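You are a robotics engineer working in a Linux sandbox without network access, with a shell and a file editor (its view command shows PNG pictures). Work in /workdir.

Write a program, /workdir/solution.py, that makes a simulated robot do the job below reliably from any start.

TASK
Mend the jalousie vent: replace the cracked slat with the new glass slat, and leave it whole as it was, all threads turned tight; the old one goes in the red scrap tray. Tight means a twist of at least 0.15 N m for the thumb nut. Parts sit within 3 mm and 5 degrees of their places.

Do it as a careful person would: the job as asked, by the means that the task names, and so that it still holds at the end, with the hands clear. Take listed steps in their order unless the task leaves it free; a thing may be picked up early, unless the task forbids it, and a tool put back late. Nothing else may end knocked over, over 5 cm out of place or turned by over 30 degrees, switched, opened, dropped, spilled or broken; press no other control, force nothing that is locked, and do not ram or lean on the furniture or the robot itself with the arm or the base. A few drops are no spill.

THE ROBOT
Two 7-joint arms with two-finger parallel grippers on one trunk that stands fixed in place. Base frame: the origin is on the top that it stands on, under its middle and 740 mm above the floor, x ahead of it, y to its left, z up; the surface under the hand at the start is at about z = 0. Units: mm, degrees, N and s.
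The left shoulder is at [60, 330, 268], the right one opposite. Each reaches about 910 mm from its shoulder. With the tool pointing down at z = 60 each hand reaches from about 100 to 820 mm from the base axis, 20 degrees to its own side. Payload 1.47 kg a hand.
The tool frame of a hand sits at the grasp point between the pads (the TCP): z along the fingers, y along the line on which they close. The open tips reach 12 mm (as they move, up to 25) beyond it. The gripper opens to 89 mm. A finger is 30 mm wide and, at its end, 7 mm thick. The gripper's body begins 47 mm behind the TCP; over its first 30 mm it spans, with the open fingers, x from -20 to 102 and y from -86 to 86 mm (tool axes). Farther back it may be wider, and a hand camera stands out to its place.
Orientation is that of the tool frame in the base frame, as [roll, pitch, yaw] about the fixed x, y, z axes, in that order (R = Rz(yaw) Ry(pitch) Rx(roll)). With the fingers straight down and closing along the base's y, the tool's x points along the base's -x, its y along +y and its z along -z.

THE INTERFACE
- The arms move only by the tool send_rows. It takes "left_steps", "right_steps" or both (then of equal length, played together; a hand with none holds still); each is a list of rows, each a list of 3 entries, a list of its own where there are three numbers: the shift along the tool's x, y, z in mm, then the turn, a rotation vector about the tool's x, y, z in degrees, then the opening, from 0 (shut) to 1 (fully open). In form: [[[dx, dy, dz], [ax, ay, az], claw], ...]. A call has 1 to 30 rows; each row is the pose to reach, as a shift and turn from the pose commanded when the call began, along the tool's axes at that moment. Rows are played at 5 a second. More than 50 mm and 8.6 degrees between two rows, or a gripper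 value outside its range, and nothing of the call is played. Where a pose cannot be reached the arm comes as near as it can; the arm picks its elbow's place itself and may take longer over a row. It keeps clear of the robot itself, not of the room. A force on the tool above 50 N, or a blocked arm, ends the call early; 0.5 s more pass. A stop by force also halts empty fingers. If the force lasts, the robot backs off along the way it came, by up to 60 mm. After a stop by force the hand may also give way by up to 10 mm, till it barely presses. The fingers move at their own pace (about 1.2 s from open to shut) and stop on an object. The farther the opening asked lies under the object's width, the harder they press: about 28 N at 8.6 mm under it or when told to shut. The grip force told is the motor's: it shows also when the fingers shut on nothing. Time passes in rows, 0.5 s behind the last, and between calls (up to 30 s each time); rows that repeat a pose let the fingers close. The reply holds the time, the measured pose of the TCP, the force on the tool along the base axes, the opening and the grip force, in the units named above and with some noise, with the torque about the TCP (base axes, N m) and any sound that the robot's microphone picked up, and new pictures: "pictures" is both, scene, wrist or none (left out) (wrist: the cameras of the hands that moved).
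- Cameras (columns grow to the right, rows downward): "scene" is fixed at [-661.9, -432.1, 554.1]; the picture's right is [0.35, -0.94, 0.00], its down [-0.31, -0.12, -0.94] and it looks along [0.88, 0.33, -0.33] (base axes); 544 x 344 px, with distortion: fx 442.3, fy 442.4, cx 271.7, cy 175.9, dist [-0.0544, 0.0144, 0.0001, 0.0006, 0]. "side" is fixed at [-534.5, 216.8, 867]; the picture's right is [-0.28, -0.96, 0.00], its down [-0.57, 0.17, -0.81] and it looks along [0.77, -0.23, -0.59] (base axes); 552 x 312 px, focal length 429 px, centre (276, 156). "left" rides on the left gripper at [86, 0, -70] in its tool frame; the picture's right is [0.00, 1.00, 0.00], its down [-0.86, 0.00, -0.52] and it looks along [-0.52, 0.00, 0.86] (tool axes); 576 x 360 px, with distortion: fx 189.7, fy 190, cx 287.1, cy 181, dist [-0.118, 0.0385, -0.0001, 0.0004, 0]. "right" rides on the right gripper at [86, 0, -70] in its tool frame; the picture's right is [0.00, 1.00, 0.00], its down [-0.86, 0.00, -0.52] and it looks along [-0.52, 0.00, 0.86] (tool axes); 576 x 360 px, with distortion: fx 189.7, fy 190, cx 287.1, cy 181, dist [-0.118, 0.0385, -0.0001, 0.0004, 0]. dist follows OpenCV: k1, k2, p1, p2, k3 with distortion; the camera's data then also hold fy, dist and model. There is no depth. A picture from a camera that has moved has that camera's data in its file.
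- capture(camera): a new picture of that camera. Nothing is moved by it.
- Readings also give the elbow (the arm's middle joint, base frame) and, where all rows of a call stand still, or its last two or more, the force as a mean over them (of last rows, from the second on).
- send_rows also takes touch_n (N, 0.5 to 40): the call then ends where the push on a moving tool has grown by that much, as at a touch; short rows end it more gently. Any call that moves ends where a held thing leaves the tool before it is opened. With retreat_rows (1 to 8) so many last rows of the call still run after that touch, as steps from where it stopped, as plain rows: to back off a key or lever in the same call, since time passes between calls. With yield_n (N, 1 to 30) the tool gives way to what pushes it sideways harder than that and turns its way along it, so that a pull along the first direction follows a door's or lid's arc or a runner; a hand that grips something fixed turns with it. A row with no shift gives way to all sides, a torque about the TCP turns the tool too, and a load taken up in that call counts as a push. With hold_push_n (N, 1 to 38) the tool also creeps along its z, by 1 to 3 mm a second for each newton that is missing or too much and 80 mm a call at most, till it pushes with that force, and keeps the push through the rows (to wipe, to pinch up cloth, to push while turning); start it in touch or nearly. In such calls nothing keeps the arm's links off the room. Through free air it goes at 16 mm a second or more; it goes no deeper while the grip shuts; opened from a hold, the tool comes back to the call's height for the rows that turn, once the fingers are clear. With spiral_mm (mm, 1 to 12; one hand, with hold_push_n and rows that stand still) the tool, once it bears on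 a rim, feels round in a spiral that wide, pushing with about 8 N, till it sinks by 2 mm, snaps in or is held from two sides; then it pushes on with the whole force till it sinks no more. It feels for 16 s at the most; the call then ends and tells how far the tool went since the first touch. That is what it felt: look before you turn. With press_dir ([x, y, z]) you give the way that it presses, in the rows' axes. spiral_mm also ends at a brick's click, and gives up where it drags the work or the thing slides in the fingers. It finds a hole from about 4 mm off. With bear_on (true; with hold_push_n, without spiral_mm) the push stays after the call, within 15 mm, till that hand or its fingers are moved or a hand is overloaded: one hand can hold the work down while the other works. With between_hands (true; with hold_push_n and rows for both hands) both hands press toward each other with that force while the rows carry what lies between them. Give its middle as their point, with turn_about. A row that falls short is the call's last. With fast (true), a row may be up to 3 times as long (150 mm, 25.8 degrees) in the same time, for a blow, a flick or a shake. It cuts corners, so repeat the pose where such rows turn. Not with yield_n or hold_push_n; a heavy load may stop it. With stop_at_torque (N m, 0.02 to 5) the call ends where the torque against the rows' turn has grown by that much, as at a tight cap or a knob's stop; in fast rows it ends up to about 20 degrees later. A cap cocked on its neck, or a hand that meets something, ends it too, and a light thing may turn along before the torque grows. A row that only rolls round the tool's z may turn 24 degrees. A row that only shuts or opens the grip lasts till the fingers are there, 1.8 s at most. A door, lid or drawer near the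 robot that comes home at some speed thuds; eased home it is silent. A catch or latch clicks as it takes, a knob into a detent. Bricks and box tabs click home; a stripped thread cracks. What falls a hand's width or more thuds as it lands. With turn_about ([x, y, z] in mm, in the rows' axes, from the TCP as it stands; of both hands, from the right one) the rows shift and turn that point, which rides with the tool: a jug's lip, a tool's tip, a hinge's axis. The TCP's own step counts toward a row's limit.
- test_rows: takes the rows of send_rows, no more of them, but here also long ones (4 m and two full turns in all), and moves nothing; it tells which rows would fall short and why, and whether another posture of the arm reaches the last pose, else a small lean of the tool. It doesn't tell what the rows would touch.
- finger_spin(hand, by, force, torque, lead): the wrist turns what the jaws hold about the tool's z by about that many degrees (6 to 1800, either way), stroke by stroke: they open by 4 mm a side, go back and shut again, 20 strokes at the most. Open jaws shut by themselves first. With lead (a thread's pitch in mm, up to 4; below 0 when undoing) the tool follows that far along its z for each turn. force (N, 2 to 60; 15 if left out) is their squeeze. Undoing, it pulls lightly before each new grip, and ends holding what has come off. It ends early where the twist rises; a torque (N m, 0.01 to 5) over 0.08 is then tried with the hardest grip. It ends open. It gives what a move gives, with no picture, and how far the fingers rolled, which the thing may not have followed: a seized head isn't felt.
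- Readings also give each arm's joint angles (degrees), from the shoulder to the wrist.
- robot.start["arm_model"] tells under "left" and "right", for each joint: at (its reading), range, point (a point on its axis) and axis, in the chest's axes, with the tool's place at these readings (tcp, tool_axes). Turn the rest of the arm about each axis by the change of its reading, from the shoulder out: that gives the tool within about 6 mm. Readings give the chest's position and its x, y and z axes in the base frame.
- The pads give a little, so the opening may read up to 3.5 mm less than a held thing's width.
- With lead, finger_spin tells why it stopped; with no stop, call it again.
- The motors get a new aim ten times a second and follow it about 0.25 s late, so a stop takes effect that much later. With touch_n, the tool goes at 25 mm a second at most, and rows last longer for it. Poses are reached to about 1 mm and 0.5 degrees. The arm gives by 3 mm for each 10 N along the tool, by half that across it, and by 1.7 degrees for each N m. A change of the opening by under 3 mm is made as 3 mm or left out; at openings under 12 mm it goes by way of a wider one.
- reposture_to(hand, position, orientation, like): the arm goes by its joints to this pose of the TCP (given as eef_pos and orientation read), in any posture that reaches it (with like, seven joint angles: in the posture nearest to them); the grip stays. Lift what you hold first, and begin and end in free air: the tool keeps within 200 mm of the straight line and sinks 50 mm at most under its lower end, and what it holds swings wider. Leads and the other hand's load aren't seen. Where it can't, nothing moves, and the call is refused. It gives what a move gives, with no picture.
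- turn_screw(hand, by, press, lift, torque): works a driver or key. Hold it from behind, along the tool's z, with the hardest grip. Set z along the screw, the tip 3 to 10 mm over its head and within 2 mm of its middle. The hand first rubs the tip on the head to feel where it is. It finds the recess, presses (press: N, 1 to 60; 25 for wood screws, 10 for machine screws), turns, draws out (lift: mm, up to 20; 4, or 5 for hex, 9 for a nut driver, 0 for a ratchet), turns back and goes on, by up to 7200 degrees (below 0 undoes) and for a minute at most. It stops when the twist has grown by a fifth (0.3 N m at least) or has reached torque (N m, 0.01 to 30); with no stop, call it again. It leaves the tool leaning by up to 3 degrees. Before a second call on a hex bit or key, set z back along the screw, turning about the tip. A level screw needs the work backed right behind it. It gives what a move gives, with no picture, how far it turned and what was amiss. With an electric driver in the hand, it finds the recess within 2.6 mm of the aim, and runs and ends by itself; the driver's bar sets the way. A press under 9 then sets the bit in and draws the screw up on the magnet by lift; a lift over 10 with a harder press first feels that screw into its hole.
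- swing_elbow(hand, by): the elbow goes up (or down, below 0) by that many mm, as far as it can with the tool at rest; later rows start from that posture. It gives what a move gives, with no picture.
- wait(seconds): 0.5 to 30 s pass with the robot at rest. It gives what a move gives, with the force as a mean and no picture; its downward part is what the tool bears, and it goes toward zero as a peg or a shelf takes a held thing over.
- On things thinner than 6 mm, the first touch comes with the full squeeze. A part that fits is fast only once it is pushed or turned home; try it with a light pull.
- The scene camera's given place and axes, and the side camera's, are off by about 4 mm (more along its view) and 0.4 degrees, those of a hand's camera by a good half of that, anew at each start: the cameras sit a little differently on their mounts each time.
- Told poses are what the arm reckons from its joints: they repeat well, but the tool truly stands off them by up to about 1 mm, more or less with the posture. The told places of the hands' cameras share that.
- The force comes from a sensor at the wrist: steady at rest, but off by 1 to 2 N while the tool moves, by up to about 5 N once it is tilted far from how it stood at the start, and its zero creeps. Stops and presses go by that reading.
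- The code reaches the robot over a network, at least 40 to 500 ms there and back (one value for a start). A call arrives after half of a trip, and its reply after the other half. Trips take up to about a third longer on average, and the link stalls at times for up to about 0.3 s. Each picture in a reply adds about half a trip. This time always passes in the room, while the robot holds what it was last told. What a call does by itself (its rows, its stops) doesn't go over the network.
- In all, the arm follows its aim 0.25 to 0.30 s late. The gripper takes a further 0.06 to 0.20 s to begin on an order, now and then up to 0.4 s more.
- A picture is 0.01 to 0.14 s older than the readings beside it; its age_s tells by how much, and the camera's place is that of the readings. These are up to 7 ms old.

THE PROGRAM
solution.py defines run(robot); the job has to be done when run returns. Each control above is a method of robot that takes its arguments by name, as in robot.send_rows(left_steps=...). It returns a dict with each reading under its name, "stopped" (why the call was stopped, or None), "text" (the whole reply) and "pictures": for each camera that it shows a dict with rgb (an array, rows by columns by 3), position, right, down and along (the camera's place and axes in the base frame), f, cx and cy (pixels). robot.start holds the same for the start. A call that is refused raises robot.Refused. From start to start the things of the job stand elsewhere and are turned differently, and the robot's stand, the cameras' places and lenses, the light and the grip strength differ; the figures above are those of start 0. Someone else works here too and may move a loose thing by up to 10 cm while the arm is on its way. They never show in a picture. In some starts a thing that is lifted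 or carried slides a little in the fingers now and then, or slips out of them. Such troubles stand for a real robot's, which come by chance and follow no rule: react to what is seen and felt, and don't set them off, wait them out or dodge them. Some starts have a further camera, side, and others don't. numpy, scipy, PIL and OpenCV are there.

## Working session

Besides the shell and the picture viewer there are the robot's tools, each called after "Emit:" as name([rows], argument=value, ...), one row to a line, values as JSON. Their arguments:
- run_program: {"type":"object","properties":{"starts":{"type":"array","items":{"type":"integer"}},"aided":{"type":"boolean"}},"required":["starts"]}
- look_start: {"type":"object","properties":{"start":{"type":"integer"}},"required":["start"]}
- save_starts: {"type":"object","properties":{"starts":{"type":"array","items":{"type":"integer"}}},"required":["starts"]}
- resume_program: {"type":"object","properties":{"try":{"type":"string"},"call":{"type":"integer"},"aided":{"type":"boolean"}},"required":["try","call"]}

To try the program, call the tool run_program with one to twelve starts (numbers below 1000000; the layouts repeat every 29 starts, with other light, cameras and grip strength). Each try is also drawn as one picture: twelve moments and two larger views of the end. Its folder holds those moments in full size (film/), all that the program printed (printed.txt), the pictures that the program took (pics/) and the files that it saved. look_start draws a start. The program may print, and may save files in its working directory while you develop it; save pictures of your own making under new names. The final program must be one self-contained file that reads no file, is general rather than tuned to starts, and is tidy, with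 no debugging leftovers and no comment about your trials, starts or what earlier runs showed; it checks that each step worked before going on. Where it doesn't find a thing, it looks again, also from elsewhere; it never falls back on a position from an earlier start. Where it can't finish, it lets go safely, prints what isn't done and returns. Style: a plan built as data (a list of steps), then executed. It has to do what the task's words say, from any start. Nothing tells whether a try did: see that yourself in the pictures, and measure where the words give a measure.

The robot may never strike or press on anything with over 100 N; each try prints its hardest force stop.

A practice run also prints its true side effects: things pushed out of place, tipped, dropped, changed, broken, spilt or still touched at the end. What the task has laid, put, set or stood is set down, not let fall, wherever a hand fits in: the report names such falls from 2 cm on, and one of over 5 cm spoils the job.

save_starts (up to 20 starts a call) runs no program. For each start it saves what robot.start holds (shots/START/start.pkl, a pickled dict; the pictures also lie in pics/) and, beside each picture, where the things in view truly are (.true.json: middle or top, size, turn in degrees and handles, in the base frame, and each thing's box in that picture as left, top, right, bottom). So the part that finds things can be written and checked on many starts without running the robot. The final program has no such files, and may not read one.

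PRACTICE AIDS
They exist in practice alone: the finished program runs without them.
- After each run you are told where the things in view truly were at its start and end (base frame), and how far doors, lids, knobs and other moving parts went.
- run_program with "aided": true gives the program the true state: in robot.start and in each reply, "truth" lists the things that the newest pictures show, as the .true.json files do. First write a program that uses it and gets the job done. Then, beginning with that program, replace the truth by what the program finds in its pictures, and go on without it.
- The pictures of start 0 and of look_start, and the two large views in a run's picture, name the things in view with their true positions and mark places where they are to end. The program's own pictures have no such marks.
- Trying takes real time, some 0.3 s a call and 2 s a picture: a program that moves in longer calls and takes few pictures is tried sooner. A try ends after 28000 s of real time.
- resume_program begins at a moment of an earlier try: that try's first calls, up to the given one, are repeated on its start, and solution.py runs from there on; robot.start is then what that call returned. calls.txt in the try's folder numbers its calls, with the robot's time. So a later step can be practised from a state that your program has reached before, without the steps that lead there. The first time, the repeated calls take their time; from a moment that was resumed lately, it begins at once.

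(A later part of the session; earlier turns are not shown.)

```bash
cd /workdir && cat src/00_head.py src/10_geometry.py src/26_things.py
```

```text
"""Mend the jalousie vent: swap the cracked slat for the new one and fasten the keeper bar again."""
import dataclasses
import itertools
import math

import cv2
import numpy as np
from scipy import ndimage, spatial
from scipy.spatial.transform import Rotation


# ---------------------------------------------------------------- geometry

UP = np.array([0.0, 0.0, 1.0])


def vec(*values):
    return np.array(values, float)


def unit(v):
    return v / np.linalg.norm(v, axis=-1, keepdims=True)


def wrap(angle, period=360.0):
    return (angle + period / 2) % period - period / 2


def heading(v):
    return math.degrees(math.atan2(v[1], v[0]))


def shift(x=0.0, y=0.0, z=0.0):
    pose = np.eye(4)
    pose[:3, 3] = x, y, z
    return pose


def turn(x=0.0, y=0.0, z=0.0):
    """The pose that turns by a rotation vector, in degrees."""
    pose = np.eye(4)
    pose[:3, :3] = cv2.Rodrigues(np.radians(vec(x, y, z)))[0]
    return pose


def flat(x, y, yaw, z=0.0):
    return shift(x, y, z) @ turn(z=yaw)


def nudge(six):
    return shift(*six[:3]) @ turn(*six[3:])


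def six_of(pose):
    return np.r_[pose[:3, 3], Rotation.from_matrix(pose[:3, :3]).as_rotvec(degrees=True)]


def inverse(pose):
    return np.linalg.inv(pose)


def carry(pose, points):
    return np.asarray(points, float) @ pose[:3, :3].T + pose[:3, 3]


def raised(pose, height):
    return shift(z=height) @ pose


def yaw_of(pose):
    return heading(pose[:3, 0])


def between(start, end, most_mm, most_degrees):
    """Evenly spaced poses on the straight way from start to end, without the start."""
    step = six_of(inverse(start) @ end)
    count = max(1, math.ceil(np.linalg.norm(step[:3]) / most_mm), math.ceil(np.linalg.norm(step[3:]) / most_degrees))
    return [start @ nudge(step * k / count) for k in range(1, count + 1)]


def lattice(xs, ys, zs):
    return np.array(list(itertools.product(np.atleast_1d(xs), np.atleast_1d(ys), np.atleast_1d(zs))), float)


DOWN = turn(x=180)


# ---------------------------------------------------------------- the things of the job

@dataclasses.dataclass(eq=False)
class Kind:
    """What a thing looks like and the room it takes. Its origin is at its foot, and the jaws close along its y."""
    solids: list
    body: Boxes
    turns: int = 2
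    snug: bool = True
    width: float = 0.0
    approach: float = 0.0
    squeeze: float = 0.0
    grasps: tuple = ()

    def __post_init__(self):
        self.alike = [turn(z=360 * k / self.turns) for k in range(self.turns)]
        self.skin = np.concatenate([
            carry(middle, lattice(*(np.linspace(-0.5, 0.5, 2 + int(length / 35)) * length for length in size)))
            for middle, size in self.body.boxes])


PAD = 17.0


def block(length, width, top, x=0.0, y=0.0):
    return shift(x, y, top / 2), vec(length, width, top)


def grasp_at(height, offset=0.0, lean=0.0):
    """The tool's pose when the pads, leaning within the x-z plane, lie on the point at that height."""
    return shift(offset, 0, height) @ turn(y=lean) @ shift(z=PAD) @ DOWN


SIDES = (-1, 1)
STUD_OFFSET, STUD_TOP, POST_TOP, BAR_TOP, THREAD = 145.0, 107.0, 80.5, 92.5, 6.5
SLAT_SEATS = [shift(29.3 + 55 * k, 0, 44.3) @ turn(y=30.9) @ turn(z=90) @ shift(z=-37.5) for k in range(-2, 3)]
RAILS = ([block(320, 9.2, 46, y=83.4 * side) for side in SIDES]
         + [block(29.7, 152, 45.3, x=145.15 * side) for side in SIDES])
STUDS = [block(width, width, top, x=STUD_OFFSET * side) for side in SIDES for width, top in ((14, POST_TOP), (5, STUD_TOP))]
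TRAY_WALLS = ([block(110, 185, 4)] + [block(4, 185, 35, x=53 * side) for side in SIDES]
              + [block(110, 4, 35, y=90.5 * side) for side in SIDES])
BOARD = shift(y=-94) @ turn(x=60) @ shift(y=150), vec(422, 301, 3)

FRAME = Kind([Solid("white", *rail, top_only=True) for rail in RAILS], Boxes(RAILS + STUDS), turns=1)
HOLDER = Kind([], Boxes([block(70, 100, 34)]))
TRAY = Kind([Solid("red", *block(110, 185, 35))], Boxes(TRAY_WALLS))
LEAFLET = Kind([Solid("white", *BOARD)], Boxes([BOARD, block(420, 190, 6)]), turns=1)
NUT = Kind([Solid("yellow", shift(z=10), (27.7, 27.7, 11), sides=20)], Boxes([block(22, 22, 15.5)]), turns=12,
           width=27.7, approach=46, squeeze=19, grasps=(grasp_at(11),))
BAR = Kind([Solid("brown", *block(320, 22, 12))], Boxes([block(320, 22, 12)]), snug=False,
           width=22, approach=40, squeeze=10, grasps=(grasp_at(10.5, 62),))
SLAT = Kind([Solid("glass", *block(150, 6, 75))], Boxes([block(150, 6, 75)]), width=6, approach=18, squeeze=0,
            grasps=tuple(grasp_at(64, offset, lean) for offset in (0, -25, 25, -45, 45)
                         for lean in (0, -20, 20, -40, 40, -55, 55) if offset * lean >= 0))


class Thing:
    """A thing, which lies on the table or rides on its bearer: another thing or a hand."""

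    def __init__(self, name, kind, local=None, bearer=None):
        self.name, self.kind, self.local, self.bearer, self.place = name, kind, local, bearer, None

    @property
    def pose(self):
        return self.local if self.bearer is None else self.bearer.pose @ self.local

    def rest(self, pose, bearer=None, place=None):
        self.local, self.bearer, self.place = pose if bearer is None else inverse(bearer.pose) @ pose, bearer, place
```

```bash
cd /workdir && cat src/32_hand.py src/40_planner.py
```

```text
# ---------------------------------------------------------------- the hands

FULL_OPENING = 89.0
MOST_ROWS = 30
GIVE = vec(0.15, 0.15, 0.3)


class Trouble(Exception):
    """Something didn't go as it should."""


@dataclasses.dataclass
class Exit:
    """How a hand gets out from among the things: the way, how far along it, its jaws if empty, and its force when free."""
    way: np.ndarray
    end: np.ndarray
    opening: float
    force: np.ndarray


def gripper_boxes(gap):
    """The parts of the gripper that hide things from its own camera, in the tool frame."""
    tip = 25 - 13 * np.clip((gap - 45) / 44, 0, 1) ** 2
    return Boxes([(shift(z=-79), vec(48, 120, 66))]
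                 + [(shift(0, side * (gap / 2 + 8), tip - 30), vec(33, 18.5, 62)) for side in SIDES]
                 + [(shift(0, side * (gap / 2 + 24), tip - 72), vec(34, 50, 44)) for side in SIDES])


def finger_balls(gap):
    """Balls that cover the fingers, in the tool frame: x, y, z, the radius, and the room wanted around it."""
    one = [(x, y, z, radius, room) for x in (-10, 10)
           for y, z, radius, room in ((3.5, 20.5, 4.5, 3), (7.5, 3, 8, 5), (7.5, -15, 8, 5))]
    one += [(0, 12, -38, 16, 8), (0, 32, -60, 20, 10)]
    return np.array([(x, side * (gap / 2 + y), *rest) for side in SIDES for x, y, *rest in one])


class Hand:
    """One hand: its newest readings, what it holds, and its moves."""

    def __init__(self, robot, name):
        self.robot, self.name, self.arm = robot, name, Arm(robot.start, name)
        self.opening, self.load, self.mount, self.parked, self.exit = FULL_OPENING, None, None, False, None
        self.note(robot.start)

    def note(self, reply):
        self.pose = shift(*reply[f"{self.name}_eef_pos"])
        self.pose[:3, :3] = Rotation.from_euler("xyz", reply[f"{self.name}_orientation"], degrees=True).as_matrix()
        self.joints, self.force, self.moment = (
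            vec(*reply[f"{self.name}_{key}"]) for key in ("joint angles", "wrist_force", "moment"))
        self.gap = reply[f"{self.name}_finger_gap"]

    def check(self, reply, may_stop=False):
        """Takes in a move's reply. Tells whether a touch or a twist that was asked for has ended it."""
        self.note(reply)
        self.parked, stopped = False, reply["stopped"] or ""
        if self.load and self.gap < self.load.kind.width - 4:
            lost, self.load = self.load, None
            lost.rest(lost.pose)
            raise Trouble(f"the {lost.name} slipped out of the fingers")
        if stopped and not (may_stop and any(words in stopped for words in ("asked", "sank"))):
            raise Trouble(f"the {self.name} hand {stopped}")
        return bool(stopped)

    def play(self, rows, **options):
        steps = [[row[:3].tolist(), row[3:].tolist(), self.opening / FULL_OPENING] for row in rows]
        return self.check(self.robot.send_rows(**{f"{self.name}_steps": steps}, **options), may_stop=bool(options))

    def move(self, goal, pace=20.0, **options):
        """Goes straight to the goal, by pace mm a row."""
        step = six_of(inverse(self.pose) @ goal)
        count = math.ceil(max(min(np.linalg.norm(step[:3]) / pace, MOST_ROWS), np.linalg.norm(step[3:]) / 7, 1))
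        return self.play([step * (k + 1) / count for k in range(count)], **options)

    def settle(self, goal):
        """Corrects the small misses that friction in the joints leaves."""
        for _ in range(4):
            miss = six_of(inverse(self.pose) @ goal)
            if np.linalg.norm(miss[:3]) < 0.35 and np.linalg.norm(miss[3:]) < 0.15:
                return
            self.move(goal, pace=5)

    def roll(self, degrees, lead=0.0, pace=24.0, aside=vec(0, 0, 0), **options):
        """Rolls about the tool's z, going along it by lead mm a turn. The first row only sets the jaws."""
        step = np.r_[aside + lead * degrees / 360 * UP, 0, 0, degrees]
        count = math.ceil(max(abs(degrees) / pace, np.linalg.norm(step[:3]) / 0.5, 1))
        return self.play([step * k / count for k in range(count + 1)], **options)

    def strain_from(self, rest):
        """How far the force that has grown since it read rest bends the tool aside, along the tool's axes."""
        return (self.force - rest) @ self.pose[:3, :3] * GIVE

    def set_jaws(self, opening):
        if opening != self.opening:
            self.opening = opening
            self.play([np.zeros(6)])

    def grip(self, part):
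        self.set_jaws(part.kind.squeeze)
        self.expect_between_jaws(part)

    def expect_between_jaws(self, part):
        if abs(self.gap - part.kind.width) > 3.5:
            part.rest(part.pose)
            raise Trouble(f"the jaws shut to {self.gap:.0f} mm, not on the {part.name}")

    def take(self, part, seat, grasp):
        """Notes that the hand holds the part, which the jaws have centred and lined up."""
        along, _, up = (grasp @ inverse(self.pose) @ seat)[:3, 3]
        part.rest(self.pose @ inverse(grasp) @ shift(along, 0, up), self)
        self.load = part

    def let_go(self, place=None, seat=None):
        part, self.load = self.load, None
        part.rest(part.pose if seat is None else seat, place and place.base, place)
        self.set_jaws(part.kind.approach)

    def feel_for_hole(self, push, radius):
        self.play([np.zeros(6)] * 2, hold_push_n=push, spiral_mm=radius)

    def repose(self, pose, joints):
        angles = Rotation.from_matrix(pose[:3, :3]).as_euler("xyz", degrees=True)
        self.check(self.robot.reposture_to(hand=self.name, position=pose[:3, 3].tolist(),
                                           orientation=angles.tolist(), like=joints.tolist()))

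    def look(self):
        picture = self.robot.capture(camera=self.name)["pictures"][self.name]
        return View(picture, np.eye(4) if self.mount is None else self.mount, gripper_boxes(self.gap).at(self.pose))


# ---------------------------------------------------------------- planning moves

# Balls that cover the camera mast between the arms.
MAST = np.array([(0, 0, 25, 48), (0, 0, 70, 42)] + [(x, 0, 100, 30) for x in (-80, -35, 10, 55)]
                + [(-5 - 0.25 * z, 0, 100 + z, 30) for z in range(40, 600, 45)], float)
TOO_CROWDED = 0.8
PARKED = vec(46, -13.4, -38.3, 94, -8.3, 96.4, 7.5)
# For each joint: the range to keep within, and how far inside of it to stay by choice.
JOINT_LOW, JOINT_HIGH = vec(-150, -105, -150, 32, -150, -80, -142), vec(150, 105, 150, 165, 150, 160, 142)
JOINT_EASE = vec(50, 30, 70, 25, 60, 30, 15)


@dataclasses.dataclass
class Lane:
    """The tool's way in to a seat: its poses from where it waits on, and the posture to wait in."""
    seat: np.ndarray
    grasp: np.ndarray
    poses: list
    cost: float = 0.0
    sweep: float = 0.0
    joints: np.ndarray = None


def beyond_balls(points, centres, radii):
    return (np.linalg.norm(points[..., None, :] - centres, axis=-1) - radii).min(axis=-1)


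class Planner:
    """Chooses postures and ways that keep the arms clear of the things, the robot and the room."""

    def __init__(self, scene, hands):
        self.scene, self.hands = scene, hands
        feet = np.array([hand.arm.shoulder * (1, 1, 0) for hand in hands.values()])
        self.own_ground = np.concatenate([foot + lattice((-47, 47), (-47, 47), 0) for foot in feet])
        self.parks = np.concatenate([hand.arm.balls(PARKED[None])[0, FOREARM:] for hand in hands.values()])
        self.fixed = np.r_[MAST, np.concatenate([np.c_[hand.arm.ball_points, hand.arm.ball_radii][:FOOT] for hand in hands.values()])]

    def other(self, hand):
        return self.hands[OTHER[hand.name]]

    def beyond_table(self, points, more=np.zeros((0, 3))):
        """How far the points lie outside the ground that the robot and the things are seen to stand on."""
        known = np.concatenate([self.own_ground, more] + [carry(thing.pose, thing.kind.skin) for thing in self.scene.standing()])
        sides = spatial.ConvexHull(known[:, :2]).equations
        return (points[..., :2] @ sides[:, :2].T + sides[:, 2]).max(axis=-1)

    def crowding(self, hand, joints, tool_balls, obstacles, other_joints):
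        """For each posture and each part of the arm: 0 where it has the room that it wants, 1 where it touches."""
        arm, other, other_fingers = hand.arm, self.other(hand).arm, finger_balls(self.other(hand).gap)
        tools = arm.poses(joints)
        points = np.concatenate([arm.balls(joints), tool_balls[:, :3] @ tools[:, :3, :3].transpose(0, 2, 1) + tools[:, None, :3, 3]], axis=1)
        radii = np.r_[arm.ball_radii, tool_balls[:, 3]]
        room = np.r_[[40] * len(ARM_BALLS), [15] * len(HAND_BALLS), tool_balls[:, 4]]
        others = np.r_[np.c_[other.balls(other_joints[None])[0], other.ball_radii + 8], MAST,
                       np.c_[carry(other.poses(other_joints[None])[0], other_fingers[:, :3]), other_fingers[:, 3] + 12]]
        free = np.minimum(np.minimum(obstacles.distance(points), points[..., 2] + 3), beyond_balls(points, others[:, :3], others[:, 3]))
        free[:, FOREARM:] = np.minimum(free[:, FOREARM:], beyond_balls(points[:, FOREARM:], self.fixed[:, :3], self.fixed[:, 3]))
        crowding = (1 - (free - radii) / room)[:, FOOT:]
        return np.maximum(np.c_[crowding, self.beyond_table(points[:, ELBOW:], self.parks).max(axis=1) / 90], 0)

    def strain(self, joints):
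        """For each posture: 0 where it is easy, 1 or more where a joint is too near its end."""
        return np.maximum(1 - np.minimum(joints - JOINT_LOW, JOINT_HIGH - joints) / JOINT_EASE, 0).max(axis=1)

    def rate(self, hand, lanes, opening, obstacles, other_joints=PARKED):
        """The lanes that the hand can follow, each in its best posture, the best first."""
        if not lanes:
            return []
        poses = np.array([lane.poses for lane in lanes])
        first, numbers = hand.arm.postures(poses[:, 0])
        joints, costs = first, np.square(first[:, [2, 4]] / 120).sum(axis=1) * 0.3
        for k in range(poses.shape[1]):
            if not len(joints):
                return []
            joints, miss = hand.arm.follow(joints, poses[numbers, k], 6)
            crowding = self.crowding(hand, joints, finger_balls(opening), obstacles, other_joints).max(axis=1)
            strain = self.strain(joints)
            costs = costs + (3 * crowding ** 2 + 2 * strain ** 2) / poses.shape[1]
            able = (miss < 1) & (crowding < TOO_CROWDED) & (strain < 1)
            first, numbers, joints, costs = first[able], numbers[able], joints[able], costs[able]
        best = {}
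        for i in np.argsort(-costs):
            lane = lanes[numbers[i]]
            best[numbers[i]] = dataclasses.replace(lane, cost=lane.cost + costs[i], joints=first[i])
        return sorted(best.values(), key=lambda lane: lane.cost)

    def lifted(self, hand, joints, height, inward):
        """The posture with the tool that much higher and nearer to the shoulder, as far as the arm gets there."""
        pose = hand.arm.poses(joints[None])[0]
        way = height * UP + inward * unit((hand.arm.shoulder - pose[:3, 3]) * (1, 1, 0))
        for share in np.linspace(0.2, 1, 5):
            further, miss = hand.arm.follow(joints[None], shift(*way * share) @ pose, 4)
            if miss[0] > 1 or self.strain(further)[0] > max(1, self.strain(joints[None])[0]):
                break
            joints = further[0]
        return joints

    def routes(self, hand, goal):
        """Lists of postures that lead to the goal by clear sweeps of the joints, the best first."""
        obstacles, balls = self.scene.boxes(hand.load), finger_balls(hand.gap) * (1, 1, 1, 1, 2)
        if hand.load:
            skin = carry(hand.load.local, hand.load.kind.skin)
            balls = np.r_[balls, np.c_[skin, np.zeros(len(skin)), np.full(len(skin), 30)]]
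        lifts = [(70, 0), (150, 0), (100, 90), (220, 60), (120, -70)]
        leaving = [[]] + [[self.lifted(hand, hand.joints, *lift)] for lift in lifts]
        coming = [[]] + [[self.lifted(hand, goal, *lift)] for lift in lifts]
        known, routes = {}, []

        def leg_cost(start, end):
            key = start.tobytes() + end.tobytes()
            if key not in known:
                joints = np.linspace(start, end, 6 + int(np.abs(end - start).max() / 4))
                crowding = self.crowding(hand, joints, balls, obstacles, self.other(hand).joints)
                tools = hand.arm.poses(joints)[:, :3, 3]
                wide = np.linalg.norm(tools - np.linspace(tools[0], tools[-1], len(tools)), axis=1).max() > 170
                low = tools[:, 2].min() < tools[[0, -1], 2].min() - 35
                ends = crowding[[0, -1]].max(axis=0)
                blocked = np.any(crowding > np.maximum(0.6, ends + np.r_[np.full(len(ends) - 1, 0.05), 0.3]))
                known[key] = math.inf if wide or low or blocked else 1 + 10 * np.max(crowding - ends) + np.sum(ends ** 2)
            return known[key]

        for middle in ([], [PARKED]):
            for first, last in itertools.product(leaving, coming):
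                route = first + middle + last + [goal]
                routes.append((sum(map(leg_cost, [hand.joints] + route, route)), len(routes), route))
            if min(routes)[0] < math.inf:
                break
        return [route for cost, _, route in sorted(routes) if cost < math.inf]

    def travel(self, hand, goal):
        """Takes the arm into the goal's posture."""
        if np.abs(goal - hand.joints).max() < 6:
            hand.move(hand.arm.poses(goal[None])[0], pace=10)
            return
        refused = []
        for _ in range(4):
            routes = [route for route in self.routes(hand, goal)
                      if not any(np.allclose((hand.joints, route[0]), leg, atol=1) for leg in refused)]
            if not routes:
                break
            try:
                for joints in routes[0]:
                    hand.repose(hand.arm.poses(joints[None])[0], joints)
                return
            except hand.robot.Refused:
                refused.append((hand.joints, joints))
        raise Trouble(f"there is no clear way for the {hand.name} arm")

    def park(self, hand):
        if not hand.parked:
            self.travel(hand, PARKED)
            hand.parked = True
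```

```bash
cd /workdir && cat src/50_places.py
```

```text
# ---------------------------------------------------------------- the places of the parts

class Place:
    """Where a part sits on its base. The tool waits depth mm out of the seat, and aims anew near mm out of it."""
    kind, depth, near, loose = None, 60.0, 8.0, 0.0

    def __init__(self, scene, base=None, seat=None):
        self.scene, self.base, self.seat = scene, base, seat

    def seats(self, hand, part):
        """The poses that the part may be given here, each with its cost."""
        return [(self.base.pose @ self.seat @ alike, 0.0) for alike in part.kind.alike]

    def way(self, seat):
        return seat[:3, 2]

    def out(self, seat, distance):
        return shift(*self.way(seat) * distance) @ seat

    def lanes(self, seat, grasp, cost=0.0):
        return [Lane(seat, grasp, [self.out(seat, self.depth * share) @ grasp for share in (1, 0.5, 0)], cost)]

    def height(self, part, seat):
        return (part.pose[:3, 3] - seat[:3, 3]) @ self.way(seat)

    def lower(self, hand, seat, height, pace=1.5, touch=3.0):
        """Moves the held part toward that height over its seat. Tells whether it touched something on the way."""
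        return hand.move(self.out(seat, height) @ inverse(hand.load.local), pace, touch_n=touch)

    def expect_seated(self, part, seat, within=2.5):
        if self.height(part, seat) > within:
            raise Trouble(f"the {part.name} stops {self.height(part, seat):.0f} mm short of its seat")

    def free(self, hand, part, lane):
        """With the open jaws around the part: makes it the hand's load."""
        hand.grip(part)
        hand.take(part, lane.seat, lane.grasp)

    def enter(self, hand, part, lane):
        """With the part held near its seat: seats it and lets go."""
        if not self.lower(hand, lane.seat, -8):
            raise Trouble(f"nothing bears the {part.name}")
        self.expect_seated(part, lane.seat, within=7)
        hand.let_go(self, lane.seat)

    def shows(self, part, view):
        """Whether the view shows the part where it was put."""
        found = self.scene.measure(part, part.pose, [view], IN_SEAT)
        return found.support > 0.2 and np.all(np.less(apart(part.pose, found.pose), (5, 8)))

    def sighting(self, part, views, low, high):
        """The fit of a lost part, if it is seen here."""
        taken = any(thing.place is self for thing in self.scene.things)
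        if part.kind is not self.kind or taken:
            return None
        found = self.scene.measure(part, self.out(self.base.pose @ self.seat, self.loose), views, IN_SEAT, (10, 6, 3, 2))
        return found if found.support > 0.35 and found.agreeing > 15 else None


class Holder(Place):
    """The slot that the new slat stands in."""
    kind, depth = SLAT, 55.0


class Midair(Place):
    """Where one hand holds a slat out for the other."""
    depth = 50.0

    def seats(self, hand, part):
        poses = [flat(x, y, yaw, z) for x in (280, 360, 440) for y in (-100, 0, 100) for z in (40, 90, 150, 220)
                 for yaw in (-120, -90, -60, 60, 90, 120)]
        room = self.scene.boxes(part).distance(np.array([carry(pose, part.kind.skin) for pose in poses])).min(axis=1)
        return [(pose, pose[2, 3] / 200 + abs(pose[1, 3]) / 400) for pose, free in zip(poses, room) if free > 35]


class Table(Place):
    """Any free spot on the table, near the vent."""

    def __init__(self, scene, planner):
        super().__init__(scene)
        self.planner = planner

    def seats(self, hand, part):
        frame, tray, fixed = self.scene.frame.pose, self.scene.tray, self.planner.fixed
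        spots = carry(frame, lattice(np.arange(-480, 481, 30), np.arange(-480, 481, 30), 0))
        spots = spots[np.abs(np.linalg.norm(spots - hand.arm.shoulder * (1, 1, 0), axis=1) - 440) < 220]
        yaws = yaw_of(frame) + np.arange(0, 360, 30 if part.kind is BAR else 90)
        outlines = np.array([carry(turn(z=yaw), part.kind.skin[part.kind.skin[:, 2] == 0]) for yaw in yaws])
        points = spots[:, None, None] + outlines
        room = np.min([self.scene.boxes(part).distance(points), tray.kind.body.at(tray.pose).distance(points) - 60,
                       beyond_balls(points, fixed[:, :3], fixed[:, 3]) - 20], axis=(0, -1))
        beyond = self.planner.beyond_table(spots[:, None, None] + 0.7 * outlines).max(axis=-1)
        far = np.linalg.norm(spots - part.pose[:3, 3], axis=1)[:, None]
        costs = np.maximum(70 - room, 0) / 40 + np.maximum(beyond + 40, 0) / 40 + far / 400
        costs[(room < 20) | (beyond > 0)] = math.inf
        best = np.column_stack(np.unravel_index(np.argsort(costs, axis=None)[:300], costs.shape))
        return [(flat(*spots[i, :2], yaws[k]), costs[i, k]) for i, k in best if costs[i, k] < math.inf]

    def shows(self, part, view):
        return self.scene.follow(part, view)

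    def sighting(self, part, views, low, high):
        return self.scene.find(part, views, low, high) if part.kind is not SLAT else None


class Tray(Place):
    """A slat is stood on its edge by one long wall of the tray, leaning far over, and eased down."""
    depth, near = 70.0, 12.0

    def seats(self, hand, part):
        return [(self.base.pose @ side @ turn(z=yaw) @ shift(43 - 1.2 * abs(yaw), 0, 6.5 + lift) @ turn(y=-lean) @ turn(z=90) @ alike,
                 max(50 - lean, 0) / 10 + lift / 6 + abs(yaw) / 20)
                for side in TRAY.alike for alike in SLAT.alike for yaw in (0, -7, 7)
                for lean, lift in ((35, 0), (45, 0), (52, 0), (58, 8), (64, 16))]

    def way(self, seat):
        return UP

    def enter(self, hand, part, lane):
        self.lower(hand, lane.seat, -3)
        self.expect_seated(part, lane.seat, within=10)
        across = inverse(self.base.pose) @ lane.seat
        lying = flat(*carry(across, (0, 0, 37.5))[:2], yaw_of(across), 7) @ turn(x=90) @ shift(z=-37.5)
        hand.let_go(self, self.base.pose @ lying)
        hand.set_jaws(26)
        hand.move(shift(*lane.seat[:3, 2] * 26) @ hand.pose, pace=3, touch_n=8)

    def holds_glass(self, views):
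        floor = carry(self.base.pose, lattice(np.linspace(-45, 45, 10), np.linspace(-80, 80, 17), 10))
        glass, red = (evidence(views, colour, floor, self.scene.boxes()).sum() for colour in ("glass", "red"))
        return glass > 0.3 * (glass + red)

    def shows(self, part, view):
        return self.holds_glass([view])

    def sighting(self, part, views, low, high):
        lying = self.base.pose @ flat(0, 0, 90, 7) @ turn(x=90) @ shift(z=-37.5)
        if part.name == "cracked slat" and self.holds_glass(views):
            return self.scene.measure(part, lying, views, IN_SEAT)
        return None


class Clips(Place):
    """The pair of clips on the rails that hold one slat."""
    kind, depth, near = SLAT, 90.0, 46.0

    def enter(self, hand, part, lane):
        if not self.lower(hand, lane.seat, 7, pace=2.5, touch=6):
            self.lower(hand, lane.seat, -3, touch=5)
        self.expect_seated(part, lane.seat, within=4)
        hand.let_go(self, lane.seat)


class Posts(Place):
    """The keeper bar rests on two posts, with their studs through its holes."""
    tips = STUD_TOP - POST_TOP
    kind, depth, near = BAR, tips + 35, tips + 4

    def enter(self, hand, part, lane):
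        if self.lower(hand, lane.seat, self.tips - 10, pace=1.2):
            hand.feel_for_hole(push=5, radius=3)
        if self.height(part, lane.seat) > 2:
            self.lower(hand, lane.seat, -3, touch=4)
        self.expect_seated(part, lane.seat, within=7)
        hand.let_go(self, lane.seat)


class Stud(Place):
    """A thumb nut on its stud. The hand turns it in strokes, and lets it guide where the next stroke begins."""
    tip = STUD_TOP - BAR_TOP
    kind, depth, near, loose = NUT, tip + 35, tip + 4, THREAD
    pitch, loose_jaws, tight, most_turns = 1.0, 38.0, 0.24, 12

    def lanes(self, seat, grasp, cost=0.0):
        straight = super().lanes(seat, grasp, cost)[0]
        return [dataclasses.replace(straight, sweep=sweep, cost=cost + 120 / sweep, poses=straight.poses + [
            straight.poses[-1] @ turn(z=sweep * share) for share in (-0.25, -0.5, -0.25, 0, 0.25, 0.5)])
            for sweep in (240, 168, 96, 48)]

    def stroke(self, hand, part, degrees, **options):
        """Grips the nut and turns it. Tells whether the twist ended that, and how far the nut bends the tool aside."""
        rest, hand.opening = hand.force, part.kind.squeeze
        stopped = hand.roll(degrees, self.pitch, **options)
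        hand.expect_between_jaws(part)
        return stopped, hand.strain_from(rest)

    def swing_back(self, hand, part, degrees, aside=vec(0, 0, 0)):
        hand.opening = self.loose_jaws
        lower = (inverse(hand.pose) @ part.pose @ part.kind.grasps[0])[2, 3]
        hand.roll(degrees, aside=aside * (0.7, 0.7, 1) + lower * UP)

    def free(self, hand, part, lane):
        self.swing_back(hand, part, lane.sweep / 2)
        for _ in range(math.ceil(self.most_turns * 360 / lane.sweep)):
            rest = hand.force
            _, aside = self.stroke(hand, part, -lane.sweep)
            turned = hand.pose
            hand.play([vec(0, 0, -1.5, 0, 0, 0)] * 2)
            if hand.strain_from(rest)[2] < 0.6 and not hand.move(raised(turned, 7), pace=1, touch_n=4):
                hand.take(part, self.out(self.base.pose @ self.seat, THREAD + 7), lane.grasp)
                return
            part.local[2, 3] = min(part.local[2, 3] + self.pitch * lane.sweep / 360, BAR_TOP + THREAD)
            self.swing_back(hand, part, lane.sweep, np.r_[aside[:2], hand.strain_from(rest)[2]])
        raise Trouble(f"the {part.name} doesn't come off")

    def enter(self, hand, part, lane):
        self.lower(hand, lane.seat, THREAD - 1.5, pace=1.2)
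        if self.height(part, lane.seat) > THREAD + 2:
            hand.feel_for_hole(push=4, radius=3)
        self.expect_seated(part, self.out(lane.seat, THREAD))
        hand.let_go(self, self.out(lane.seat, THREAD))
        self.scene.follow(self.base, hand.look())
        hand.settle(part.pose @ part.kind.grasps[0])
        self.tighten(hand, part, lane.sweep)

    def tighten(self, hand, part, sweep):
        """Turns till the twist stops a stroke, and proves that by a slow one that is stopped as well."""
        self.swing_back(hand, part, -sweep / 2)
        stopped = False
        for _ in range(math.ceil(self.most_turns * 360 / sweep)):
            start, proving = hand.pose, stopped
            degrees = min(sweep, 48) if proving else sweep
            stopped, aside = self.stroke(hand, part, degrees, pace=4 if proving else 24, stop_at_torque=self.tight)
            angle = wrap(six_of(inverse(start) @ hand.pose)[5] - degrees / 2) + degrees / 2
            part.local[2, 3] = max(part.local[2, 3] - self.pitch * angle / 360, BAR_TOP)
            if proving and stopped:
                if part.local[2, 3] > BAR_TOP + THREAD / 2:
                    raise Trouble(f"the {part.name} jams before it is down")
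                part.local[2, 3] = BAR_TOP
                return
            self.swing_back(hand, part, -angle, aside)
        raise Trouble(f"the {part.name} doesn't get tight")
```

```bash
cd /workdir && cat src/60_worker.py
```

```text
# ---------------------------------------------------------------- doing the job

SAFE_HEIGHT = 380.0
ATTEMPTS = 7


class Worker:
    """Moves parts from place to place, and puts right what goes amiss on the way."""

    def __init__(self, robot):
        self.robot, self.scene = robot, Scene()
        self.hands = {name: Hand(robot, name) for name in HANDS}
        self.hand = None
        self.planner = Planner(self.scene, self.hands)
        self.places = {"table": Table(self.scene, self.planner), "scrap tray": Tray(self.scene, self.scene.tray)}
        for name, kind in (("first nut", Stud), ("second nut", Stud), ("keeper bar", Posts), ("new slat", Holder)):
            self.note_home(self.scene[name], kind)

    def note_home(self, part, kind):
        part.place = self.places[f"{part.name}'s seat"] = kind(self.scene, part.bearer, part.local.copy())

    # Looking around

    def park_both(self):
        try:
            self.planner.park(self.hands["left"])
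        except Trouble:
            self.planner.park(self.hands["right"])
        for hand in self.hands.values():
            self.planner.park(hand)

    def overviews(self):
        """Gives ever more views of the table: from the parked hands and the room, then from further ahead."""
        self.park_both()
        views = [View(self.robot.capture(camera=name)["pictures"][name])
                 for name in self.robot.start["pictures"] if name not in HANDS]
        views += [hand.look() for hand in self.hands.values()]
        yield views
        for hand in self.hands.values():
            hand.move(flat(500, 170 * hand.arm.side, -20 * hand.arm.side, 420) @ DOWN @ turn(y=30))
            views.append(hand.look())
            self.planner.park(hand)
        yield views

    def survey(self):
        for hand in self.hands.values():
            hand.move(raised(hand.pose, max(SAFE_HEIGHT - hand.pose[2, 3], 0)))
        if not any(self.scene.find_all(views) for views in self.overviews()):
            missing = [thing.name for thing in self.scene.things if thing.local is None]
            if missing != ["leaflet"]:
                raise Trouble(f"the {' and the '.join(missing)} can't be found")

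    def find_again(self, thing):
        for views in self.overviews():
            found = self.scene.find(thing, views, *WHOLE_TABLE)
            if found:
                thing.local = found.pose
                return
        raise Trouble(f"the {thing.name} can't be found")

    def inspect_vent(self, hand):
        """Looks at the vent from three sides, which also shows how the camera sits on the hand."""
        frame = self.scene.frame
        inward = unit((hand.arm.shoulder - frame.pose[:3, 3]) * (1, 1, 0))
        seats = [(flat(*(frame.pose[:3, 3] + inward * back)[:2], yaw, height), (back + height) / 200)
                 for back in (0, 60, 120, 200) for height in (200, 260, 340) for yaw in range(0, 360, 30)]
        lanes = self.planner.rate(hand, [Lane(seat, DOWN, [seat @ DOWN @ turn(z=roll) for roll in (0, -36, -72, 0, 36, 72)], cost)
                                         for seat, cost in seats], hand.opening, self.scene.boxes())
        if not lanes:
            raise Trouble(f"the {hand.name} hand can't get over the vent")
        self.planner.travel(hand, lanes[0].joints)
        views = []
        for roll in (-72, 144, -72):
            hand.roll(roll)
            views.append(hand.look())
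        self.follow(frame, views[-1], far=True)
        found = self.scene.measure(frame, levelled(frame.pose), views, ON_TABLE, (10, 6, 3, 2, 2), with_mount=True)
        if found.support < 0.3:
            raise Trouble("the vent doesn't look as it should")
        frame.local, hand.mount = found.pose, found.mount
        for view in views:
            view.pose = view.told @ hand.mount
        return views

    def identify_cracked_slat(self):
        nearest = sorted(self.hands.values(), key=lambda hand: np.linalg.norm(hand.arm.shoulder - self.scene.frame.pose[:3, 3]))
        for hand in nearest:
            self.change_to(hand)
            slat = self.scene.taped_slat(self.inspect_vent(hand))
            if slat:
                slat.name = "cracked slat"
                self.note_home(slat, Clips)
                return
        raise Trouble("no slat is seen to be cracked")

    def follow(self, thing, view, far=False):
        if not self.scene.follow(thing, view, far):
            self.get_clear()
            self.find_again(thing)
            raise Trouble(f"the {thing.name} wasn't where it had been seen")

    # Moving a part

    def change_to(self, hand):
        self.planner.park(self.planner.other(hand))
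        self.hand = hand

    def lanes(self, hand, part, place, seats, grasps, **options):
        lanes = [lane for seat, cost in seats for grasp in grasps for lane in place.lanes(seat, grasp, cost)]
        return self.planner.rate(hand, lanes, part.kind.approach, self.scene.boxes(part), **options)

    def puts(self, hand, part, target, grasps):
        """For each of the grasps that serves, the best lane into the target."""
        lanes = self.lanes(hand, part, target, target.seats(hand, part), grasps)
        return {id(lane.grasp): lane for lane in reversed(lanes)}

    def best_pick(self, part, target):
        """The hand and the lane to take the part with: if it can be, with a grasp that also puts it in its place."""
        options = []
        for hand in self.hands.values():
            picks = self.lanes(hand, part, part.place, [(part.pose @ alike, 0.0) for alike in part.kind.alike], part.kind.grasps)
            puts = self.puts(hand, part, target, {id(pick.grasp): pick.grasp for pick in picks}.values())
            for pick in picks:
                offset, lean = np.abs(six_of(pick.grasp @ DOWN)[[0, 4]])
                onward = puts[id(pick.grasp)].cost + (offset + lean) / 100 if id(pick.grasp) in puts else 20 - offset / 20
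                options.append((pick.cost + onward + 0.5 * (hand is not self.hand), len(options), hand, pick))
        if not options:
            raise Trouble(f"neither hand can take the {part.name}")
        return min(options)[2:]

    def best_meeting(self, part, target):
        """The lanes of the hand that holds the part out, and of the one that takes it on to the target."""
        giver, taker, midair = self.hand, self.planner.other(self.hand), Midair(self.scene)
        puts, options = self.puts(taker, part, target, part.kind.grasps), []
        grasp = inverse(part.local)
        shows = [Lane(seat, grasp, [seat @ grasp @ shift(z=back) for back in (0, -midair.depth)], cost)
                 for seat, cost in midair.seats(giver, part)]
        for show in self.planner.rate(giver, shows, part.kind.approach, self.scene.boxes(part))[:40 * bool(puts)]:
            takes = self.lanes(taker, part, midair, [(show.seat @ alike, 0.0) for alike in part.kind.alike],
                               [put.grasp for put in puts.values()], other_joints=show.joints)
            options += [(show.cost + take.cost + puts[id(take.grasp)].cost, len(options) + k, show, take) for k, take in enumerate(takes)]
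        if not options:
            raise Trouble(f"neither hand can get the {part.name} to its place")
        return min(options)[2:]

    def aim(self, anchor, lane, far=False):
        """Looks, and moves the lane's seat along with the thing that it lies on."""
        view = self.hand.look()
        if anchor:
            before, seat = anchor.pose, lane.seat
            self.follow(anchor, view, far)
            lane.seat = anchor.pose @ inverse(before) @ seat
            if np.any(np.greater(apart(seat, lane.seat), (20, 12) if far else (6, 4))):
                raise Trouble(f"the {anchor.name} has moved")
        if self.hand.load:
            self.scene.follow_in_jaws(self.hand.load, view)
            lane.grasp = inverse(self.hand.load.local)

    def close_in(self, part, place, anchor, lane, distance):
        """Takes the tool down the lane by sight, to that distance from the seat."""
        hand = self.hand
        self.planner.travel(hand, lane.joints)
        self.aim(anchor, lane, far=True)
        hand.move(place.out(lane.seat, place.depth) @ lane.grasp)
        hand.exit = Exit(place.way(lane.seat), hand.pose[:3, 3], part.kind.approach, hand.force)
        if hand.move(place.out(lane.seat, distance) @ lane.grasp, pace=4, touch_n=6):
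            raise Trouble("something is in the way")
        if anchor:
            self.aim(anchor, lane)
            hand.settle(place.out(lane.seat, distance) @ lane.grasp)

    def get_clear(self):
        """Backs out of the lane that the hand is in. A part that sticks there is left there."""
        hand = self.hand
        if hand is None or hand.exit is None:
            return
        way = hand.exit.way
        if not hand.load:
            hand.set_jaws(max(hand.opening, hand.exit.opening))
        for _ in range(4):
            start = hand.pose
            if not hand.move(shift(*way * ((hand.exit.end - start[:3, 3]) @ way)) @ start, pace=4, touch_n=7):
                hand.exit = None
                return
            if (hand.exit.force - hand.force) @ way > 6 or apart(start, hand.pose)[0] < 2:
                break
        hand.move(start, pace=2, touch_n=9)
        if hand.load:
            hand.let_go()
        raise Trouble(f"the {hand.name} hand is caught")

    def fetch(self, part, target):
        hand, lane = self.best_pick(part, target)
        self.change_to(hand)
        if hand.mount is None:
            self.inspect_vent(hand)
            return self.fetch(part, target)
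        hand.set_jaws(part.kind.approach)
        self.close_in(part, part.place, part.bearer or part, lane, 5)
        if hand.move(lane.seat @ lane.grasp, pace=2, touch_n=5):
            hand.move(part.place.out(hand.pose, 1.5))
        part.place.free(hand, part, lane)
        self.get_clear()

    def hand_over(self, part, target):
        giver, taker = self.hand, self.planner.other(self.hand)
        show, take = self.best_meeting(part, target)
        self.planner.travel(giver, show.joints)
        self.scene.follow_in_jaws(part, giver.look())
        take.seat = part.pose @ inverse(show.seat) @ take.seat
        taker.set_jaws(part.kind.approach)
        try:
            self.planner.travel(taker, take.joints)
            taker.settle(take.seat @ shift(z=Midair.depth) @ take.grasp)
            if taker.move(take.seat @ take.grasp, pace=3, touch_n=5):
                raise Trouble(f"the {taker.name} hand doesn't get round the {part.name}")
            taker.settle(take.seat @ take.grasp)
            taker.set_jaws(part.kind.squeeze)
            if abs(taker.gap - part.kind.width) > 3.5:
                raise Trouble(f"the {taker.name} hand has missed the {part.name}")
            giver.let_go()
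            taker.take(part, take.seat, take.grasp)
            self.hand = taker
        finally:
            empty = self.planner.other(self.hand)
            empty.set_jaws(part.kind.approach)
            empty.move(empty.pose @ shift(z=-Midair.depth), pace=5)
            self.planner.park(empty)

    def deliver(self, part, target):
        hand = self.hand
        lanes = self.lanes(hand, part, target, target.seats(hand, part), [inverse(part.local)])
        if not lanes:
            if part.kind is SLAT:
                self.hand_over(part, target)
            elif target is not self.places["table"]:
                self.deliver(part, self.places["table"])
            raise Trouble(f"the {hand.name} hand can't get the {part.name} to its place")
        self.close_in(part, target, target.base, lanes[0], target.near)
        target.enter(hand, part, lanes[0])
        self.get_clear()
        if not target.shows(part, hand.look()):
            part.rest(part.pose)
            raise Trouble(f"the {part.name} isn't seen in its place")

    def recover(self, part):
        """Finds a part that has got away: in a seat that it may have fallen into, or else on the table."""
        def sightings(views, low, high):
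            for place in self.places.values():
                found = place.sighting(part, views, low, high)
                if found:
                    yield found.support * found.agreeing ** 0.5, id(place), place, found.pose

        around = part.pose[:2, 3] - 200, part.pose[:2, 3] + 200
        for views, corners in itertools.chain([([self.hand.look()], around)], zip(self.overviews(), [WHOLE_TABLE] * 2)):
            seen = list(sightings(views, *corners))
            if seen:
                _, _, place, pose = max(seen)
                part.rest(pose, place.base, place)
                return
        raise Trouble(f"the {part.name} can't be found")

    def move_part(self, part, target):
        part, target = self.scene[part], self.places[target]
        if part.place is None and part.bearer is None:
            self.recover(part)
            if isinstance(part.place, Tray) and part.place is target:
                return
        if self.hand.load is not part:
            self.fetch(part, target)
        self.deliver(part, target)

    def finish(self):
        """Sets down what a hand still holds, and takes both hands clear."""
        if self.hand and self.hand.load:
            self.deliver(self.hand.load, self.places["table"])
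        self.park_both()

    def attempt(self, action, *arguments):
        """Does the action, again and again if it meets with trouble. Tells whether it got done."""
        for _ in range(ATTEMPTS):
            try:
                self.get_clear()
                action(self, *arguments)
                return True
            except (Trouble, self.robot.Refused) as trouble:
                print(f"  trouble: {trouble}")
        return False


PLAN = [
    ("find the vent, the new slat and the scrap tray", Worker.survey),
    ("find the cracked slat", Worker.identify_cracked_slat),
    ("undo the first thumb nut", Worker.move_part, "first nut", "table"),
    ("undo the second thumb nut", Worker.move_part, "second nut", "table"),
    ("take the keeper bar off", Worker.move_part, "keeper bar", "table"),
    ("lay the cracked slat in the scrap tray", Worker.move_part, "cracked slat", "scrap tray"),
    ("fit the new slat", Worker.move_part, "new slat", "cracked slat's seat"),
    ("put the keeper bar back", Worker.move_part, "keeper bar", "keeper bar's seat"),
    ("tighten the first thumb nut", Worker.move_part, "first nut", "first nut's seat"),
    ("tighten the second thumb nut", Worker.move_part, "second nut", "second nut's seat"),
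]


def run(robot):
    worker = Worker(robot)
    for number, (words, *step) in enumerate(PLAN):
        print(words)
        if not worker.attempt(*step):
            print("Not done: " + "; ".join(words for words, *_ in PLAN[number:]) + ".")
            break
    else:
        print("The vent is mended.")
    if not worker.attempt(Worker.finish):
        print("Not done: take the hands clear.")
```

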